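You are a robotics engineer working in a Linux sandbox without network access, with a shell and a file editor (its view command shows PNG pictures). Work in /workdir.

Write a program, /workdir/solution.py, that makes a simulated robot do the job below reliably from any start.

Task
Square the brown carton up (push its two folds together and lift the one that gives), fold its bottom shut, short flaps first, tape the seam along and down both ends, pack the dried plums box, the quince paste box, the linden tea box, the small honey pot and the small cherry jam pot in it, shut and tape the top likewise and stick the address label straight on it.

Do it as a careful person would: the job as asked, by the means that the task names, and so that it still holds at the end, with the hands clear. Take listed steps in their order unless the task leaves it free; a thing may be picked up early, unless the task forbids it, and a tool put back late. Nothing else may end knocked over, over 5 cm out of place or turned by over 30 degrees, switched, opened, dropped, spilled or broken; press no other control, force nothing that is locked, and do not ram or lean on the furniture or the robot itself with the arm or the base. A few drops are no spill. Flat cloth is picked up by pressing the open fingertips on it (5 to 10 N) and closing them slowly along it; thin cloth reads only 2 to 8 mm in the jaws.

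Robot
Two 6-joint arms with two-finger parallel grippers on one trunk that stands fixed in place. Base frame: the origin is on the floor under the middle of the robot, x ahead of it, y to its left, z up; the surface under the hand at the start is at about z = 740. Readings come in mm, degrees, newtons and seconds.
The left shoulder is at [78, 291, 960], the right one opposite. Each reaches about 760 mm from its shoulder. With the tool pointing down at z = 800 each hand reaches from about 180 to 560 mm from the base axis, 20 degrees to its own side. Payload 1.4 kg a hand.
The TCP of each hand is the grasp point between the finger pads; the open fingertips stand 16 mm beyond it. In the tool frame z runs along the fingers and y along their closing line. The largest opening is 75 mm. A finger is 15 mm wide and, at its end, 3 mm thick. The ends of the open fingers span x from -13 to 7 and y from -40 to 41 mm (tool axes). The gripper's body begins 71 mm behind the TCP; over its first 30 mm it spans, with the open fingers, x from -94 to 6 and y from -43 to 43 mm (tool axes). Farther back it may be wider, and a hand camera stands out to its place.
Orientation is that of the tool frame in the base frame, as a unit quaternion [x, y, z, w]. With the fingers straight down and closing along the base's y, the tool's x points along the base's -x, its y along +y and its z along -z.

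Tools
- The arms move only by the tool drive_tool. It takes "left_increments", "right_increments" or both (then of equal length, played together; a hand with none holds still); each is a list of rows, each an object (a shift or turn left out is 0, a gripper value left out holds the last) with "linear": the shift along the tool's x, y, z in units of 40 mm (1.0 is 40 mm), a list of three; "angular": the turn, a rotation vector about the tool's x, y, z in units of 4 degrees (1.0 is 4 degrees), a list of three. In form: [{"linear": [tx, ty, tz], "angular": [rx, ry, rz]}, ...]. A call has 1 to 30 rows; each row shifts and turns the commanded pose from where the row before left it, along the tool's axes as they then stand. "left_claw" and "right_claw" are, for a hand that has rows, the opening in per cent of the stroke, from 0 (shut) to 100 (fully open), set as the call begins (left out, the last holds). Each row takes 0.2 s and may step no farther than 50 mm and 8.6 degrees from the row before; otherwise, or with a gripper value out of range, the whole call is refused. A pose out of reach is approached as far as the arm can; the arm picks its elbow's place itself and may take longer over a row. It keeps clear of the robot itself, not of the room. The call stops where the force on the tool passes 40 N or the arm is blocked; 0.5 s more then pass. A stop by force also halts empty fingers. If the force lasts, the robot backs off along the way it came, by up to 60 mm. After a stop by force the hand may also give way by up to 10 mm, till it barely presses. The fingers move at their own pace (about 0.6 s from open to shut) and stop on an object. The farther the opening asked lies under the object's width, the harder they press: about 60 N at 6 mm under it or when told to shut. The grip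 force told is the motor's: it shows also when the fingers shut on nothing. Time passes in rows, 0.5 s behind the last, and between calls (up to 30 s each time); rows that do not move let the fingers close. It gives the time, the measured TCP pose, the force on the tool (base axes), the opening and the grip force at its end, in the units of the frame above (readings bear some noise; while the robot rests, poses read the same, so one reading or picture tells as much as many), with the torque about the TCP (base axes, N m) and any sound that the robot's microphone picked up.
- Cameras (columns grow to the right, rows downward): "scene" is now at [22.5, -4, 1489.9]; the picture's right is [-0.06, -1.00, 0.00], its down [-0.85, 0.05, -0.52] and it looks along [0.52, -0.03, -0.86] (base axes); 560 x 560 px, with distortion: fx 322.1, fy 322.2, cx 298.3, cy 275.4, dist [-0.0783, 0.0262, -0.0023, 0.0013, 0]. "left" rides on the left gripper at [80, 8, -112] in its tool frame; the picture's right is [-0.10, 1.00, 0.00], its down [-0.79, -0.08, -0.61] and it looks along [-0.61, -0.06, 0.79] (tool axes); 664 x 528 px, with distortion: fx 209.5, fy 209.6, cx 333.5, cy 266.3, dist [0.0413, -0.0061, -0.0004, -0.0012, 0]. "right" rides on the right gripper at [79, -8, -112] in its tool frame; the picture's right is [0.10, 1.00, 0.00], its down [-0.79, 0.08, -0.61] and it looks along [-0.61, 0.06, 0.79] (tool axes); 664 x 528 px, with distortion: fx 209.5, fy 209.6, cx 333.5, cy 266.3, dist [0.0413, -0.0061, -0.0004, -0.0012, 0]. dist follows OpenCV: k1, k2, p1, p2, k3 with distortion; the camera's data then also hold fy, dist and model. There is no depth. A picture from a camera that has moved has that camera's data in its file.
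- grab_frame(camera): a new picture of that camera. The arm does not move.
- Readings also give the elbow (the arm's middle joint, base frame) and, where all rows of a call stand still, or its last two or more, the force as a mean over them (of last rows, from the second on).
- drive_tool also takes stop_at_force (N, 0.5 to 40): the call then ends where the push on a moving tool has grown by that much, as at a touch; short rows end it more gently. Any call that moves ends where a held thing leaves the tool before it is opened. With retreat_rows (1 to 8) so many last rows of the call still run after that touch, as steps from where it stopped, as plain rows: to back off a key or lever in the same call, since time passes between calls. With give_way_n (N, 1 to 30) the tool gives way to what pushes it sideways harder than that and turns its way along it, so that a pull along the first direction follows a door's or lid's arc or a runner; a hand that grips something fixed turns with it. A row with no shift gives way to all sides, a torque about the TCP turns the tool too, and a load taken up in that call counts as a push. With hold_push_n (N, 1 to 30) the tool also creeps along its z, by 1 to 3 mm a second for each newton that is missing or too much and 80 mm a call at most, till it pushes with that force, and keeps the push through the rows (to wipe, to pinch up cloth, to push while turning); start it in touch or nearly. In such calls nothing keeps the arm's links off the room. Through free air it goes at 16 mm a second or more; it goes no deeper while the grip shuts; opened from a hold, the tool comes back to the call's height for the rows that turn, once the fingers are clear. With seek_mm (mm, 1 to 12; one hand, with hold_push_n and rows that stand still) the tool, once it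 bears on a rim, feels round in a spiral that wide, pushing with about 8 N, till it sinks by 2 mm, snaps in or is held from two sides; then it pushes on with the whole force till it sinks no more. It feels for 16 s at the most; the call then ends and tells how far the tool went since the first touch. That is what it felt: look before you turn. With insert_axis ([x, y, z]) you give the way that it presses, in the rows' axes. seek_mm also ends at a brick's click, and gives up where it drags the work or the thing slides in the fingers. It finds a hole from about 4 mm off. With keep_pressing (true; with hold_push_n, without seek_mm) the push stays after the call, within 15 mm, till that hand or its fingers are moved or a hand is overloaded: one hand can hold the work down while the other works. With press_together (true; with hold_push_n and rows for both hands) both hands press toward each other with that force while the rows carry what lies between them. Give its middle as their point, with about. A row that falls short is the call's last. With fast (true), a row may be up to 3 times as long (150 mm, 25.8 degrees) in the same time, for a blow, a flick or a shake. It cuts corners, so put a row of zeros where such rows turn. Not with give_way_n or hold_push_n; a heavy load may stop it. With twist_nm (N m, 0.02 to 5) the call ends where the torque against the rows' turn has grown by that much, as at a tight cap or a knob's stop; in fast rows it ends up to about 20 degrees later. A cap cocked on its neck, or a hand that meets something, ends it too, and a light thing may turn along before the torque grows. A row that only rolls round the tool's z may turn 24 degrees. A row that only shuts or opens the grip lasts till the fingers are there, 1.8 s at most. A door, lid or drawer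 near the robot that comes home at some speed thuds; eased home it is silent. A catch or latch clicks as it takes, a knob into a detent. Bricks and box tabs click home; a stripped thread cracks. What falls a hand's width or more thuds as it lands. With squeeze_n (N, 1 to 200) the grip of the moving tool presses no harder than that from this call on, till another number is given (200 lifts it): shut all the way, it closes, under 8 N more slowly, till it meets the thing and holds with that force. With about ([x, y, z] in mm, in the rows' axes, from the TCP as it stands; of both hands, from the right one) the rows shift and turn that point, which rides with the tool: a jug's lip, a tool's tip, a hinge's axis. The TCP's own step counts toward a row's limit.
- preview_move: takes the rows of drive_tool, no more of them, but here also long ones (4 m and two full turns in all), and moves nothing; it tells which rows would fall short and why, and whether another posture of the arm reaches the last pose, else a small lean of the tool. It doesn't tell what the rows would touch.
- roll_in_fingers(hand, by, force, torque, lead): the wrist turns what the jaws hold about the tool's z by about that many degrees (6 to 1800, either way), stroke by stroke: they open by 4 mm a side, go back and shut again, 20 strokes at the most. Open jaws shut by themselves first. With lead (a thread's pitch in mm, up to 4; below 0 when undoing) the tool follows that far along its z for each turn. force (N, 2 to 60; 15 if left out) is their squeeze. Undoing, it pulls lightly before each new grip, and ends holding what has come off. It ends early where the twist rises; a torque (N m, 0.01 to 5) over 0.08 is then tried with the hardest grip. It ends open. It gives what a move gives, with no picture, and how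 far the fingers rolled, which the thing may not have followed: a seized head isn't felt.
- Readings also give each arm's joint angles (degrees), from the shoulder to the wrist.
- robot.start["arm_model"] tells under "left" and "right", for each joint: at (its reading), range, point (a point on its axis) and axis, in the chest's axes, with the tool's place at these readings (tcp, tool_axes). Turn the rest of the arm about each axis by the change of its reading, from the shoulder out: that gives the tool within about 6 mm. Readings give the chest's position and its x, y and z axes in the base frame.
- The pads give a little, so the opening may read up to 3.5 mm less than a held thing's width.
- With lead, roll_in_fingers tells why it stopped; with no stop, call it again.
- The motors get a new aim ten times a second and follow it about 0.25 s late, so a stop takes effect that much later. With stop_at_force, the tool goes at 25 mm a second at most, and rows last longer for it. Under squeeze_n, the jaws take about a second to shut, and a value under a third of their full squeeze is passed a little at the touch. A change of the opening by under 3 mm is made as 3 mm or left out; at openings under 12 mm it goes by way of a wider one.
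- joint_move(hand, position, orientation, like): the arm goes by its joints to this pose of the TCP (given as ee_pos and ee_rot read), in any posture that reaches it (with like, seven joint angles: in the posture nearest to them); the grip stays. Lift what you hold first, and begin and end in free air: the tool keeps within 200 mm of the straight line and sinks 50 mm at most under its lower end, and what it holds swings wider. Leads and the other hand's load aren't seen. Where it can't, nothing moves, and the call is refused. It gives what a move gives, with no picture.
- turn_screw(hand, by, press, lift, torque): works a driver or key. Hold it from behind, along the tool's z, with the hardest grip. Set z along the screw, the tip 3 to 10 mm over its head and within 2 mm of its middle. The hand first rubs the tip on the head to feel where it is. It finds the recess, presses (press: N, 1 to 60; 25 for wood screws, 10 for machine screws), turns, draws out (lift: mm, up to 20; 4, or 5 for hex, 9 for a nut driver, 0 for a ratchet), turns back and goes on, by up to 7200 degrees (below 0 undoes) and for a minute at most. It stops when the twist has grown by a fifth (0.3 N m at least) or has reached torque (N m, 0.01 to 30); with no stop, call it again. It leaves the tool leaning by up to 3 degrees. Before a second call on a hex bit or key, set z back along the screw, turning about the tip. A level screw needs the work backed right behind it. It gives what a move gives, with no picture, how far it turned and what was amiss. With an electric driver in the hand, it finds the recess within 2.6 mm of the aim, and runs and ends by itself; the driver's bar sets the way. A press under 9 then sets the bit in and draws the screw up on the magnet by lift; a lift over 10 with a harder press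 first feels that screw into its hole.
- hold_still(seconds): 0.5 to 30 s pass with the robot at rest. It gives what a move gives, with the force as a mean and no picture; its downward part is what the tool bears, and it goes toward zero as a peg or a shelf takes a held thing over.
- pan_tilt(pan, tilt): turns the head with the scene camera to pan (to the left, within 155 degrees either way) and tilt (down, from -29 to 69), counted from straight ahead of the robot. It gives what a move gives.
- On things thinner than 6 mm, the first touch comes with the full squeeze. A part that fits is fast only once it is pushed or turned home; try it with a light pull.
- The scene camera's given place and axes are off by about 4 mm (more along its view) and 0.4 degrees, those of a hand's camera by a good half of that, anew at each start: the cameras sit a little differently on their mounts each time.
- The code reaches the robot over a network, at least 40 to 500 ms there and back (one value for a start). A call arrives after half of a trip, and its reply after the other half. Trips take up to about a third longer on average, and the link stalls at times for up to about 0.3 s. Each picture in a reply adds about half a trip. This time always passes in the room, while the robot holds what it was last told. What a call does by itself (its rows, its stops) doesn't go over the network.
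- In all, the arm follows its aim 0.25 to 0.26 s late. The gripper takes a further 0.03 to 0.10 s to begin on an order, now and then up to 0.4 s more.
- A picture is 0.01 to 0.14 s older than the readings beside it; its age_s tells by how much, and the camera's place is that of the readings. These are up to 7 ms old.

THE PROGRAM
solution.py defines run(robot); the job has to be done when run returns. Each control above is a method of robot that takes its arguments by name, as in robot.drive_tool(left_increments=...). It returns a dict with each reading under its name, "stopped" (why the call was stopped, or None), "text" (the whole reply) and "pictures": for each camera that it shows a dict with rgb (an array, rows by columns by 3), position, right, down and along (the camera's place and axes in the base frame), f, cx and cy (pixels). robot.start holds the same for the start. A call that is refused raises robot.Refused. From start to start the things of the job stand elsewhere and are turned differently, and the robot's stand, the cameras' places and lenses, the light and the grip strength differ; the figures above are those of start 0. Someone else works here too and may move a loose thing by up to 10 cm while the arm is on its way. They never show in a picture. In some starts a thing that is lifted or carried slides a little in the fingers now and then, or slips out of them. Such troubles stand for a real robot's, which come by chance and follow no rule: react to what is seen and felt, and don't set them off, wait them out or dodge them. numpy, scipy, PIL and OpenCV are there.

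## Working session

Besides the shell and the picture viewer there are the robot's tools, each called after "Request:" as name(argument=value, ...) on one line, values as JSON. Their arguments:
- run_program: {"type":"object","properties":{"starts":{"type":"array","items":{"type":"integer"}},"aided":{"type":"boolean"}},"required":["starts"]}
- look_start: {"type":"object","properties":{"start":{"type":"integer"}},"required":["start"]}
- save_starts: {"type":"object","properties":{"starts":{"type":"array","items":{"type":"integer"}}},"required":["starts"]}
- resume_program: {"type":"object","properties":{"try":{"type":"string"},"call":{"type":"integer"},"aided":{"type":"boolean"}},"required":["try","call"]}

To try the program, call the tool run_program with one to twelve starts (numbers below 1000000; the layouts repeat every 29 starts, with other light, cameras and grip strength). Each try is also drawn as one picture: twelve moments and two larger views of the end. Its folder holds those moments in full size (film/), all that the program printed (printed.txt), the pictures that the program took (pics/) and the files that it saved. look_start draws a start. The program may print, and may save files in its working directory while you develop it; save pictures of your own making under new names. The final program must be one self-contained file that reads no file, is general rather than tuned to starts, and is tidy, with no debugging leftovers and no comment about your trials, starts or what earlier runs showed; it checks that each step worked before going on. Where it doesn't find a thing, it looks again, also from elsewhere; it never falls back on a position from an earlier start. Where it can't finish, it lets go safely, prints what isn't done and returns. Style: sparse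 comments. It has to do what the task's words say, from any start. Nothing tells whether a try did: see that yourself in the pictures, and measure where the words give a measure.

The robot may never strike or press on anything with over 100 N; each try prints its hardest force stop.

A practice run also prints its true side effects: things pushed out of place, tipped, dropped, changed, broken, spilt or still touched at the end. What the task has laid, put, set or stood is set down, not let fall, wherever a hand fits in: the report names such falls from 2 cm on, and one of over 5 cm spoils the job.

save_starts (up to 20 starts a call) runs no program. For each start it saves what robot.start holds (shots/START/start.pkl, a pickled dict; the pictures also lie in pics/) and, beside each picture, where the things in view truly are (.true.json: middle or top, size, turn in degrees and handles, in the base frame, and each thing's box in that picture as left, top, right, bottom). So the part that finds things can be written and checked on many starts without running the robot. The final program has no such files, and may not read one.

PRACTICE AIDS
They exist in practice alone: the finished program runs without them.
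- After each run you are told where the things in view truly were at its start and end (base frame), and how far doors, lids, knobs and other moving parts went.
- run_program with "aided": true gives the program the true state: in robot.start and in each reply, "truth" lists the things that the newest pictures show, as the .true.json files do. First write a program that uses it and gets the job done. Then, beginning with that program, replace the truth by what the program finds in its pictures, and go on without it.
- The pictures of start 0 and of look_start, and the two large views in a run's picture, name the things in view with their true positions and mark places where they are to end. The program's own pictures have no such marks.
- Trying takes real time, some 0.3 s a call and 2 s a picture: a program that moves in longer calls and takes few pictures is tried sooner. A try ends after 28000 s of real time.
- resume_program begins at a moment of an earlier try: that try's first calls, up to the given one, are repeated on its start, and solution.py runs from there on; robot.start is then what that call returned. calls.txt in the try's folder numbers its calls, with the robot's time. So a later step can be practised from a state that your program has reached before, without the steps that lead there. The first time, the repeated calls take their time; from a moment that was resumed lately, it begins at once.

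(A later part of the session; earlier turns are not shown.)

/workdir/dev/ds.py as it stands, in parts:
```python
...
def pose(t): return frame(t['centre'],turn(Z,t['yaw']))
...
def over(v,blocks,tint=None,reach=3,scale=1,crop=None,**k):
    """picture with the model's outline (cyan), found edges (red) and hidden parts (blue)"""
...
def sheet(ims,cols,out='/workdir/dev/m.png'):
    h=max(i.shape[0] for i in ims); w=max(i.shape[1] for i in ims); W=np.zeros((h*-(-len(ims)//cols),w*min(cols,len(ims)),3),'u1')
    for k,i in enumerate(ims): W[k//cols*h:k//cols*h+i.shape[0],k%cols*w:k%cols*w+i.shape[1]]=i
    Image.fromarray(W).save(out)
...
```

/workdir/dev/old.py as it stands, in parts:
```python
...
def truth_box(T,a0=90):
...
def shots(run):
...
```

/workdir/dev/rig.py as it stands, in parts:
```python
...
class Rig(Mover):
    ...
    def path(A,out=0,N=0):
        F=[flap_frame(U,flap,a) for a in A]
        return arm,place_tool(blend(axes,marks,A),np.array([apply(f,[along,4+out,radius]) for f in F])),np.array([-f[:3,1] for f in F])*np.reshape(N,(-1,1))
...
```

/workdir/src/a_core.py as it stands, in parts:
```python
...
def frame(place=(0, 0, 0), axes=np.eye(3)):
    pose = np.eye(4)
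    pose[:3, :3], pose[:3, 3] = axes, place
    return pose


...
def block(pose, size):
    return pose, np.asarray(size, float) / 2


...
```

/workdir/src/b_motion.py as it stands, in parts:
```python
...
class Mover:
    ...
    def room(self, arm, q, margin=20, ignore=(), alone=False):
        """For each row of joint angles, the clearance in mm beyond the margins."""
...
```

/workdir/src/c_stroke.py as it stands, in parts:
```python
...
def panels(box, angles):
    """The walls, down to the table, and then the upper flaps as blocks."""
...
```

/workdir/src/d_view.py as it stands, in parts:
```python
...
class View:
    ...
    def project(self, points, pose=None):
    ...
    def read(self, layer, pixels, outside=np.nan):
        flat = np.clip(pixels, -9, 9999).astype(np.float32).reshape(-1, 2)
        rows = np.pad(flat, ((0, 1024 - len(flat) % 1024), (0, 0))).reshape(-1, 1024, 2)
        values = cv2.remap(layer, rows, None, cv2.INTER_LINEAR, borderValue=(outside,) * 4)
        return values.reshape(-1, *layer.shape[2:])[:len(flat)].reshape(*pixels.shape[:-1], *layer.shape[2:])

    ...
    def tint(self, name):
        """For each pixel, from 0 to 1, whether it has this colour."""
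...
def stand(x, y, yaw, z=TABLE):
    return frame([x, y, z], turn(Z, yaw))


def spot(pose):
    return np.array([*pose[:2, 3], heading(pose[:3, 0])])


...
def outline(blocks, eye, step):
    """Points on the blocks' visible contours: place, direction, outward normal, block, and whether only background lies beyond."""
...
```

View /workdir/dev/m.png

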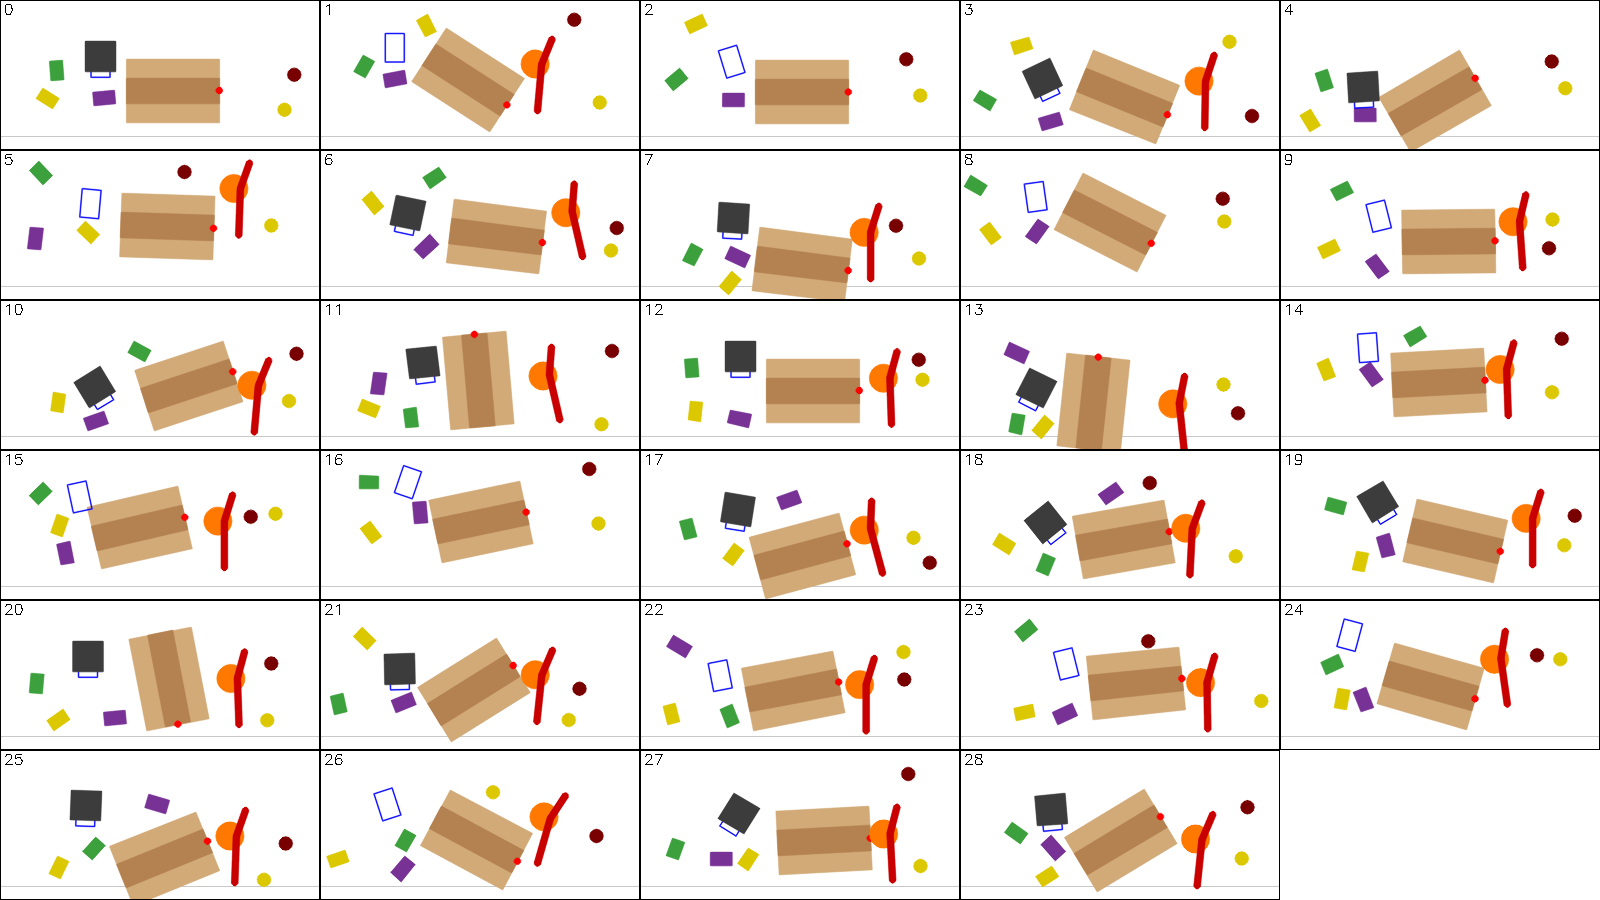

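```bash
cd /workdir && grep -h "TEXT" runs/0[2-7]*/log.txt | sed 's/[-0-9.]\+/N/g' | cut -c1-230 | sort | uniq -c | sort -rn | head -24; echo; cat runs/066_start12/log.txt | cut -c1-200 | head -50; echo; cut -c1-260 runs/071_start12/log.txt | tail -32
```

```text
      9    TEXT heard: rip
      4    TEXT right hand out of reach, approached as far as the arm can: row N (row N: the arm would meet the robot's body; short by N mm and N degrees)
      4    TEXT left hand out of reach, approached as far as the arm can: row N (row N: the arm would meet the robot's body; short by N mm and N degrees)
      4    TEXT ['stops so far: N, the hardest at N N']
      3    TEXT the right forearm leant on something, up to N N
      3    TEXT heard: snap
      2    TEXT stopped in row N (right hand): the held thing left the tool; the commanded pose is now the measured one
      2    TEXT left hand out of reach, approached as far as the arm can: row N (row N: the arm can't take that pose from this posture; short by N mm and N degrees)
      1    TEXT the left forearm leant on something, up to N N
      1    TEXT stopped in row N (left hand): the force on the tool passed its limit at N N (the readings are from after the stop); the commanded pose is now the measured one
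      1    TEXT stopped in row N (left hand): the arm was blocked; the commanded pose is now the measured one
      1    TEXT left hand out of reach, approached as far as the arm can: row N (row N: joint N at its end (N is at the shoulder); short by N mm and N degrees)
      1    TEXT heard: thud, thud
      1    TEXT heard: snap, rip
      1    TEXT ['stops so far: N, the hardest at N N', 'stopped in row N (right hand): the force on the tool passed its limit at N N (the readings are from after the stop); the commanded pose is now the measured one']

resumed /workdir/runs/064_start12/state.pkl
#0 t=622 BOX a=89.8 [448.7   6.1 866.1] x [ 64. -77.   0.] z [  -0.   -0. -100.] res 0.5 bb=90 fb=90 lb=90 rb=90
left grip 62.6
left 9.389127422125512 [20.  0.  0. 10. 30.]
right grip 61.8
right 9.39095381984282 [ 0.  0.  0. 20. 30.]
#1 t=645 BOX a=89.8 [451.8   5.  866.1] x [ 65. -76.  -0.] z [  -0.    0. -100.] res 0.4 bb=90 fb=90 lb=90 rb=90
    off [ 3.1 -1.2 -0.   0.1  0.   1. ]
   left at [417.3 126.8 866.7] err [-2.2 -2.1 -0.8 -0.1  0.3 -0.2] F [ 1.3 -7.3 -0.7] w 62.6
   right at [ 465.4 -112.7  873.6] err [ 2.4  1.1  3.5  0.4 -1.3  0.1] F [-0.7  8.  -1.9] w 62.3
   TEXT stopped in row 5 (right hand): the held thing left the tool; the commanded pose is now the measured one
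#2 t=648 BOX a=89.8 [448.5   5.3 898.6] x [ 66. -75.  -2.] z [  -3.    0. -100.] res 0.6 bb=90 fb=90 lb=90 rb=90
    off [ -0.2  -0.9 -39.4   0.2   1.6   1.6]
   left at [413.9 127.3 899.6] err [-0.3 -0.1  0.1  0.  -0.  -0. ] F [0. 0. 0.] w 62.6
   right at [ 464.1 -114.1  905.5] err [-0.5  0.7 -0.2  0.  -0.   0. ] F [0. 0. 0.] w 62.1
#3 t=652 BOX a=89.8 [436.3   3.4 938.4] x [ 36. -77. -54.] z [-87.  -5. -50.] res 0.6 bb=90 fb=90 lb=90 rb=90
    off [-2.8 -0.7  0.4  3.1  0.4  0.1]
   left at [414.4 124.  954.4] err [-2.9 -3.4  1.7 -0.4 -0.6 -1. ] F [ 0.3 -3.7 -1.9] w 62.6
   right at [ 453.2 -114.   933.1] err [ 1.5  2.6 -2.2 -0.2 -1.5  0.7] F [-0.1  4.5  1.8] w 62.1
#4 t=656 BOX a=89.8 [428.    2.5 935.5] x [-25. -81. -53.] z [-86.  -7.  51.] res 0.6 fb=90 lb=90 rb=90
    off [-1.6  0.4 -2.5  3.1  1.  -2.4]
   left at [423.2 124.5 955. ] err [ 0.2 -1.5 -1.  -0.  -0.3 -0.1] F [-0.6 -5.1 -0.8] w 62.9
   right at [ 432.8 -116.   929. ] err [-2.7  2.6 -8.3 -0.2  0.5  0.7] F [0.3 4.4 0.9] w 62.1
#5 t=661 BOX a=89.7 [420.4   1.2 941.5] x [-55. -84.  -1.] z [  1.  -2. 100.] res 0.7 fb=90 lb=90 rb=90
    off [ 0.4  1.2  3.5  0.9  0.3 -3.8]
   left at [429.3 123.6 948.9] err [ 2.9 -0.1  3.   0.2 -0.8  0.2] F [-0.6 -7.4 -0.6] w 62.9
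   right at [ 423.3 -116.8  945.2] err [-4.1  1.9 -0.6 -0.3  0.2  1.3] F [ 1.   7.5 -0.8] w 62.3
#6 t=666 BOX a=89.7 [423.2   1.5 794.9] x [-55. -83.  -1.] z [  1.  -2. 100.] res 0.6 bb=90 fb=90 lb=90 rb=90
    off [ 3.2  1.5  2.4  1.   0.6 -4.1]
   left at [430.8 123.8 803.3] err [ 4.3  0.1  5.   0.6 -0.7  0.2] F [ 0.8 -8.1 -0.7] w 62.9
   right at [ 425.6 -116.3  799.9] err [-1.9  2.5  1.6 -0.7  0.4  0.9] F [ 1.1  7.2 -0.9] w 62.3
   TEXT the left forearm leant on something, up to 4 N
   TEXT stopped in row 3 (right hand): the held thing left the tool; the commanded pose is now the measured one
#7 t=671 BOX a=89.7 [423.7   0.7 792.3] x [-54. -84.  -0.] z [ -0.   0. 100.] res 0.8 fb=90 lb=90 rb=90
#8 t=688 BOX a=89.7 [423.7   0.8 792.2] x [-54. -84.   0.] z [  0.   0. 100.] res 0.7 bb=90 rb=90

TWO 12
left grip 74.5
#5 t=1243 BOX a=89.5 [ 462.4 -122.9  792. ] x [ 73. -68.  -0.] z [  0.   0. 100.] res 0.5 bt=90 ft=89 lt=90 rt=90
right grip 60.3
WARN line 10 right red tape gun -33
right grip 22.0
felt -1.8233496988431057 -4.270138391765042
-48/4.0:(-122,5.2)
-39/4.0:(-123,8.4) -29/4.0:(-122,15.5)*RIP -20/4.0:(-122,28.9)*RIP -10/4.0:(-122,40.7)
-10/0.0:(-126,44.7)
2/0.0:(-126,56.0) 15/0.0:(-120,71.6) 27/0.0:(-107,67.0)
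27/0.0:(-107,66.4) 27/0.0:(-108,66.2) 27/1.0:(-108,65.9) 27/2.5:(-107,65.4) 27/4.0:(-108,65.2)
47/6.0:(-90,64.6)*RIP 67/6.0:(-67,64.3)*RIP 87/6.0:(-46,63.9)*RIP 107/6.0:(-24,63.8)*RIP 122/6.0:(-9,63.7)*RIP
#6 t=1334 BOX a=89.5 [ 462.5 -123.   792. ] x [ 73. -68.  -0.] z [  0.  -0. 100.] res 0.5 bt=90 ft=90 lt=90 rt=90
left grip 0.0
140/6.0:(16,63.5)*RIP 159/6.0:(29,63.6)*RIP 178/6.0:(48,63.9)*RIP 198/6.0:(66,64.2)*RIP 217/6.0:(81,64.7)*RIP 237/6.0:(102,65.7)*RIP
237/1.0:(101,67.0)
#7 t=1358 BOX a=89.4 [ 462.4 -123.   792. ] x [ 73. -68.  -0.] z [  0.  -0. 100.] res 0.5 bt=90 ft=90 lt=90 rt=90
dh 3.7374061430064813
steady 35 [ 10.  -52.   52.5] (lean 60 to -98, x to 161)
#8 t=1376 BOX a=89.4 [ 462.4 -123.   792. ] x [ 73. -68.  -0.] z [  0.  -0. 100.] res 0.5 bt=90 ft=90 lt=90 rt=90
237/0.0:(102,69.3)
251/0.0:(126,59.8) 265/0.0:(133,50.9) 280/0.0:(129,36.6)
280/0.0:(130,37.4) 280/0.0:(129,37.7) 280/1.0:(119,37.7) 280/2.5:(118,37.9) 280/4.0:(118,38.0)*RIP
286/4.0:(117,35.5) 292/4.0:(118,31.2) 298/4.0:(118,20.4) 304/4.0:(118,15.9) 310/4.0:(118,8.7)
#9 t=1400 BOX a=89.5 [ 462.5 -123.   792. ] x [ 73. -68.  -0.] z [  0.   0. 100.] res 0.5 bt=90 ft=90 lt=90 rt=90
310/2.0:(119,6.4) 310/0.0:(122,4.8)
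310/0.0:(138,7.3) 310/0.0:(155,6.9)
#10 t=1416 BOX a=89.4 [ 462.4 -123.   792. ] x [ 73. -68.  -0.] z [  0.  -0. 100.] res 0.5 bt=90 ft=90 lt=90 rt=90
   TEXT heard: snap
right grip 59.7
#11 t=1450 BOX a=89.4 [ 462.4 -123.   792. ] x [ 73. -68.  -0.] z [  0.   0. 100.] res 0.5 bt=90 ft=90 lt=90 rt=90
```

```bash
cd /workdir
cat > /tmp/t12.py <<'E'
import sys; sys.path[:0]=['/workdir/dev']
from old import *
np.set_printoptions(precision=1)
dice=np.random.default_rng(0); ims=[]; E=[]
def model(v,z):
    box=stand(*v[:3],z); box[:3,1]+=box[:3,0]*np.radians(v[3])
    return panels(box,dict(zip(FLAPS,v[4:])))+[block(box@frame([0,0,-49]),[226,156,6])]*int(z<800)
def evidence(view,blocks,tint='card'):
    places,along,out,owner,free=outline(blocks,view.pose[:3,3],6)
    pixels=view.project(places); n=view.project(places+out)-pixels; n/=np.linalg.norm(n,axis=1,keepdims=True)+1e-9
    spots=pixels[:,None]+np.arange(-3,3.1,1)[:,None]*n[:,None]
    member,light=view.read(view.tint(tint),spots,0),view.read(view.colour,spots,0)[...,2]
    clear=view.read(view.clear,spots,0).min(1)>.9
    step=np.abs(light[:,2:]-light[:,:-2])[:,1:-1].max(1)
    e=np.where(free,member[:,:2].max(1)*(1-member[:,-1])*2-1.2,np.minimum(step/.12,1)*member[:,:2].max(1)-.6)
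    return (e*clear).sum()
for run in map(int,sys.argv[1:]):
  for k,v,T in shots(run):
    try: B,a,U,an=truth_box(T)
    except Exception: continue
    if U is None or None in an.values() or not(abs(U[2,3]-866)<4 or abs(U[2,3]-792)<4): continue
    tv=np.r_[spot(U),0,[an[f] for f in FLAPS]]; z=866 if U[2,3]>830 else 792.3; t=time.time()
    vis=v.at(v.clear,outline(model(tv,z),v.pose[:3,3],8)[0],0).mean()
    if vis<.8 or min(tv[4:])>85: continue
    x=tv+dice.normal(size=8)*[8,8,3,0,6,6,6,6]+[8,0,0,0,0,0,0,0]; i=4+dice.integers(4); x[i]=dice.choice([0,40,80]); g=x.copy()
    for rep in range(2):
        x,s=fit([v],lambda x:model(x,z),x,[20,20,8,1.5,10,10,10,10],'card',(12,8,5) if not rep else (5,3),worth=80)
        for i in(7,6,4,5):
            x[i]=max([x[i],*range(-24,97,6)],key=lambda a:evidence(v,model(np.r_[x[:i],a,x[i+1:]],z))-abs(a-g[i])*.02)
    x,s=fit([v],lambda x:model(x,z),x,[20,20,8,1.5,10,10,10,10],'card',(4,3,2),inner=True,worth=80)
    e=x-tv-[8,1.5,0,0,0,0,0,0]; E.append([*e,s,vis])
    if s<.7 or abs(e[:3]).max()>3.5 or abs(e[4:]).max()>10: print(run,k,tv.round(),'g',g[4:].round(),'err',e.round(),'share %.2f vis %.2f'%(s,vis)); ims.append(over(v,model(x,z),'card',crop=300,inner=True))
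E=np.array(E); print(len(E),time.time()-t,E.mean(0),E.std(0))
sheet(ims[::max(1,-(-len(ims)//10))],5)
E
python3 /tmp/t12.py 35 36 37 38 39 40 41 42 56 66 67 68 69 70 71
```

```text
35 02 [367. -67. 111.   0.   0.  -0.   1.  12.] g [-3.  2. 40. 18.] err [ 6. -0. -0. -3. -3.  3. -6.  5.] share 0.93 vis 0.93
36 01 [349. -89. 104.   0.   0.  -0.   1.   0.] g [ 0.  2. -7.  0.] err [  1.  -0.   1.   1. -13.   2.  -2.   2.] share 0.90 vis 0.86
39 09 [308. -34.  71.   0.  88.  87.  58.   0.] g [87. 80. 62. -4.] err [  2.  -1.  -1.  -0.   1. -83. -16.   3.] share 0.95 vis 0.94
40 08 [438. -31. 118.   0.  88.  84.  41.   0.] g [83. 91. 39. 80.] err [ -1.   2.   0.   3. -96.  -2.  -6.   2.] share 0.85 vis 0.95
40 09 [437. -32. 118.   0.  86.  85.  39.  29.] g [86. 78. 80. 32.] err [ -1.   2.   0.   1. -95.  -2.  -6.   2.] share 0.88 vis 0.83
40 13 [457. -27. 132.   0.  86.  86.  40.  27.] g [ 0. 77. 49. 33.] err [  5.   2.  -1.   1.   7.   4. -20.  42.] share 0.59 vis 1.00
42 01 [ 433. -102.   92.    0.   81.   83.    1.    0.] g [80. 81. 11.  0.] err [  0.   0.   1.   2. -55.  -0.  -3.   2.] share 0.89 vis 0.96
42 02 [431. -99.  93.   0.  84.  86.   1.  36.] g [75. 91. 40. 33.] err [ 6. -1.  2.  1. -4.  3. -8. 63.] share 0.90 vis 0.91
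42 04 [440. -99. 100.   0.  84.  88.   1.  41.] g [83.  0. -3. 45.] err [-1. -1.  2.  5.  3.  1. -2. 56.] share 0.93 vis 0.95
42 08 [440. -62. 121.   0.  86.  86.  41.  36.] g [80. 82. 32. 40.] err [-0.  0.  1.  2. -0.  0. -5. 15.] share 0.90 vis 0.86
42 09 [440. -63. 121.   0.  86.  86.  41.  36.] g [68. 80. 48. 34.] err [-0.  0.  0.  2.  2. -1. -6. 56.] share 0.95 vis 1.00
67 07 [368.   0.  81.   0.   1.  -0.   1.  -1.] g [-2. 40.  2. -7.] err [-1. -4. -0.  3. -1. 10. -3.  1.] share 0.88 vis 0.85
67 08 [368.   0.  81.   0.   1.  -0.   1.  -1.] g [ 5.  5. 40.  2.] err [-2. -5.  0.  2. -3. 11. -3.  1.] share 0.91 vis 1.00
67 10 [368.   0.  81.   0.   0.  -0.   1.  -1.] g [ 4.  3. 80.  1.] err [-2. -5.  0.  2. -3. 11. -2.  1.] share 0.92 vis 1.00
67 11 [368.   0.  81.   0.   0.  -0.   1.  -1.] g [-1. 40.  8. -8.] err [-2. -6.  0.  2. -4. 11. -2.  1.] share 0.87 vis 1.00
67 13 [368.   0.  81.   0.   0.  -0.   1.  -1.] g [ 5.  2. 80. -8.] err [-2. -5.  0.  2. -3. 11. -2.  1.] share 0.90 vis 1.00
67 14 [368.   0.  81.   0.   0.  -0.   1.  -1.] g [ 1. -2.  3. 40.] err [-2. -5.  0.  1. -3. 11. -2.  1.] share 0.91 vis 1.00
67 16 [368.   0.  81.   0.   0.  -0.   1.  -1.] g [-6.  7. 40. -7.] err [-2. -5.  0.  2. -3. 11. -2.  1.] share 0.91 vis 1.00
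67 17 [368.   0.  81.   0.   0.  -0.   1.  -1.] g [-1. 40. 11.  3.] err [-2. -5.  0.  2. -3. 11. -2.  1.] share 0.90 vis 1.00
68 14 [367.   1.  86.   0.  -0.  -0.   1.  -1.] g [-9. 80.  1. -4.] err [-1. -7.  0.  3. -3. 11. -2.  1.] share 0.89 vis 1.00
68 19 [366.   2.  85.   0.  -1.  -1.   1.  -1.] g [ 6.  5.  3. 40.] err [-1. -8.  0.  4. -4. 17. -2.  1.] share 0.88 vis 1.00
68 20 [366.   2.  85.   0.  -1.  -1.   1.  -1.] g [-2.  8. 40.  8.] err [-1. -8.  0.  4. -4. 16. -2.  1.] share 0.89 vis 1.00
68 25 [366.   2.  85.   0.  71.  63.   1.  -1.] g [ 73.  80.   4. -11.] err [ -0.   0.   0.  -1.  -0. -54.  -2.   2.] share 0.98 vis 1.00
69 00 [366.   2.  85.   0.  71.  63.   1.  -1.] g [75. 59. 40. -0.] err [ -0.   0.   0.  -1.  -0. -36.  -2.   2.] share 0.97 vis 1.00
69 01 [429. -99. 102.   0.  71.  63.   1.  -1.] g [82. 53.  0.  1.] err [-0.  1.  1.  1. 11. -2. -2.  2.] share 0.94 vis 1.00
70 00 [429. -99. 102.   0.  71.  63.   1.  -1.] g [76. 56.  1.  0.] err [-0.  1.  0.  1. 12. -1. -2.  2.] share 0.93 vis 1.00
67 0.00509190559387207 [-0.3 -0.8  0.3  0.8 -3.8 -0.5 -3.3  4.8  0.9  0.9] [ 1.5  2.5  0.5  1.7 17.9 13.8  3.  12.7  0.1  0.1]
```

View /workdir/dev/m.png

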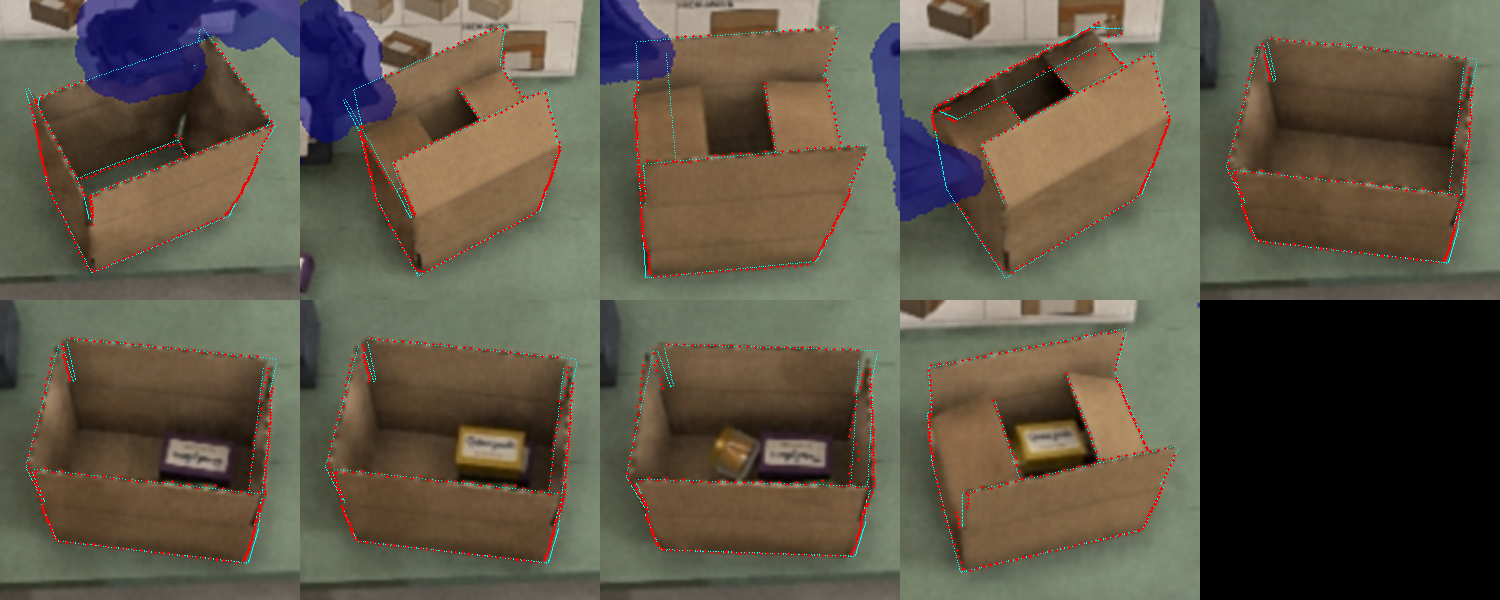

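```bash
cd /workdir && cat > /tmp/t12.py <<'E'
import sys; sys.path[:0]=['/workdir/dev']
from old import *
np.set_printoptions(precision=1)
dice=np.random.default_rng(0); ims=[]; E=[]
def model(v,z):
    box=stand(*v[:3],z); box[:3,1]+=box[:3,0]*np.radians(v[3])
    return panels(box,dict(zip(FLAPS,v[4:])))+[block(box@frame([0,0,-49]),[226,156,6])]*int(z<800)
def evidence(view,blocks,tint='card',thr=.25):
    places,along,out,owner,free=outline(blocks,view.pose[:3,3],6)
    pixels=view.project(places); n=view.project(places+out)-pixels; n/=np.linalg.norm(n,axis=1,keepdims=True)+1e-9
    spots=pixels[:,None]+np.arange(-3,3.1,1)[:,None]*n[:,None]
    member,light=view.read(view.tint(tint),spots,0),view.read(view.colour,spots,0)[...,2]
    clear=view.read(view.clear,spots,0).min(1)>.9
    step=np.abs(light[:,2:]-light[:,:-2])[:,1:-1].max(1)
    e=np.where(free,member[:,:2].max(1)*(1-member[:,-1]),np.minimum(step/thr,1)*member[:,:2].max(1))
    return ((e-1)*clear).sum(),(e*clear).sum()
def both(v,x,z):
    for inner,reaches in((False,(12,8,5)),(True,(5,3,2))):
        x,s=fit([v],lambda x:model(x,z),x,[20,20,8,1.5,10,10,10,10],'card',reaches,inner=inner,worth=80)
    return x,s,evidence(v,model(x,z))
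for run in map(int,sys.argv[1:]):
  for k,v,T in list(shots(run))[::1+2*(run in(67,68))]:
    try: B,a,U,an=truth_box(T)
    except Exception: continue
    if U is None or None in an.values() or not(abs(U[2,3]-866)<4 or abs(U[2,3]-792)<4): continue
    tv=np.r_[spot(U),0,[an[f] for f in FLAPS]]; z=866 if U[2,3]>830 else 792.3; t=time.time()
    vis=v.at(v.clear,outline(model(tv,z),v.pose[:3,3],8)[0],0).mean()
    if vis<.9 or min(tv[4:])>85: continue
    g=tv+dice.normal(size=8)*[8,8,3,0,4,4,4,4]+[8,0,0,0,0,0,0,0]
    x,s,e=both(v,g,z); o=[]
    for i in range(4,8):
        h=g.copy(); h[i]=(0 if tv[i]>20 else 78 if i<6 else 40); x2,s2,e2=both(v,h,z); o.append('%3.0f:%4.0f %4.0f %5.2f'%(x2[i],e[0]-e2[0],e[1]-e2[1],s-s2))
    print(run,k,tv[4:].round(),'err',(x-tv)[4:].round(),'%.2f'%s,' | '.join(o))
E
python3 /tmp/t12.py 35 36 37 38 39 40 41 42 56 66 67 68 69 70 71 | cut -c1-190
```

```text
35 02 [ 0. -0.  1. 12.] err [-3.  3. -5.  4.] 0.93  78:  12   48  0.01 |  78:  43   20  0.12 |  46:  21   63  0.02 |  39:  36   10  0.09
35 03 [ 0. -0.  1.  0.] err [-2.  2. -2.  2.] 0.95  78:  11   47  0.04 |  75:  47   20  0.12 |  44:  28   70 -0.01 |  34:  33   10  0.09
35 05 [ 0. -0.  1.  0.] err [-1.  1. -3.  2.] 0.96  78:  22   26  0.05 |  74:  67   33  0.12 |  39:  26   67  0.02 |  38: 117   25  0.12
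36 00 [ 0. -0.  1.  0.] err [-1.  1. -2.  2.] 0.96  78:  11   40  0.04 |  73:  66   35  0.12 |  40:  16   82  0.02 |  32:  32   62  0.16
39 00 [81. 83.  1.  0.] err [-3. -0. -2.  1.] 0.93   5:  42  -34  0.08 |   8:  34   22  0.09 |  44:  32   42  0.06 |  36:  95   32  0.27
39 09 [88. 87. 58.  0.] err [ 2. -1. 18.  3.] 0.96  16:   3   16  0.04 |   5:  26  -15  0.01 |   4:  38   15  0.11 |  54: 106   51  0.29
40 00 [81. 83.  1.  0.] err [-1. -0. -2.  1.] 0.93   6:  41  -32  0.08 |   8:  32   48  0.10 |  43:  31   41  0.05 |  35:  97   31  0.25
40 06 [88. 85. 41.  0.] err [-1. -1. -7.  2.] 0.90   7:  23   10  0.00 |  -5:  43   21  0.12 |  15:  41   34  0.05 |   7:  -1   -1  0.01
40 07 [88. 85. 41.  0.] err [ 1. -1. -7.  2.] 0.91   5:  20    8  0.03 |  -5:  43   22  0.12 |   8:  46   36  0.08 |  11:  25   26  0.12
40 08 [88. 84. 41.  0.] err [-1. -0. -7.  2.] 0.90  -1:   8   -1  0.01 |  -6:  44   22  0.11 |   8:  46   35  0.06 |  28:  14   15  0.06
40 13 [86. 86. 40. 27.] err [ -0.  -1. -10.   3.] 0.62  -1:  30   18  0.07 |  -5:  32   31  0.11 |  13:  59   38  0.08 |  -6:  46   46  0.16
41 00 [81. 83.  1.  0.] err [-2. -0. -3.  1.] 0.93   5:  43  -31  0.09 |   0:  47   45  0.10 |  40:  30   68  0.06 |  36:  98    6  0.25
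42 00 [81. 83.  1.  0.] err [ 1. -0. -2.  1.] 0.93   5:  43  -33  0.09 |   8:  32   48  0.10 |  41:  29   66  0.06 |  35:  98   30  0.26
42 01 [81. 83.  1.  0.] err [-6. -0. -3.  1.] 0.88   1:  23  -17  0.00 |   9:  23   40  0.09 |  38:  35   44  0.04 |  41:  45  -14  0.16
42 02 [84. 86.  1. 36.] err [ 4.  1. -3.  2.] 0.89  -0:  15  -11  0.02 |   0:  29   29  0.11 |  36:  36   55  0.06 |  -8:  40   29  0.15
42 04 [84. 88.  1. 41.] err [ 3.  1. -3.  2.] 0.88  -6:  20  -23  0.06 |  -0:  27   20  0.08 |  40:  27   47  0.05 | -23:   2   39  0.12
42 09 [86. 86. 41. 36.] err [ 2.  1. -5.  4.] 0.92  -4:  19    1  0.07 |   3:  28   26  0.09 |   5:  67   40  0.09 |   3:   9   78  0.15
56 00 [81. 83.  1.  0.] err [ 1.  0. -3.  1.] 0.93   7:  37   16  0.06 |   7:  32   49  0.10 |  43:  30   68  0.06 |  35:  99   29  0.25
66 08 [ 1. -0.  1. -1.] err [ 1. -2. -3.  1.] 0.95  76:  65   40  0.10 |  78:  12   34  0.01 |  37:  19   25 -0.00 |  39: 105   47  0.24
67 00 [ 1. -0.  1. -1.] err [ 1. -2. -3.  1.] 0.96  78:  45   39  0.10 |  78:  12   34  0.02 |  36:  17   22  0.00 |  40: 105   47  0.25
68 00 [ 1. -0.  1. -1.] err [ 0. -2. -3.  1.] 0.96  80:  46   44  0.11 |  78:  10   32  0.02 |  36:  18   26 -0.00 |  32:  44   58  0.25
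69 00 [71. 63.  1. -1.] err [ 0. -1. -2.  2.] 0.97  13:  20   -4 -0.00 |   9:  19   -6  0.01 |  36:  32   41  0.05 |  55:  83   37  0.23
69 01 [71. 63.  1. -1.] err [ 1. -2. -2.  2.] 0.93   9:  17   13 -0.02 |  12:  23   61  0.08 |  40:  43   56  0.05 |  34:  53   43  0.19
70 00 [71. 63.  1. -1.] err [ 2. -2. -2.  2.] 0.93   6:  16   12 -0.03 |  29:  19   15 -0.00 |  43:  44   57  0.06 |  36:  58   45  0.19
```

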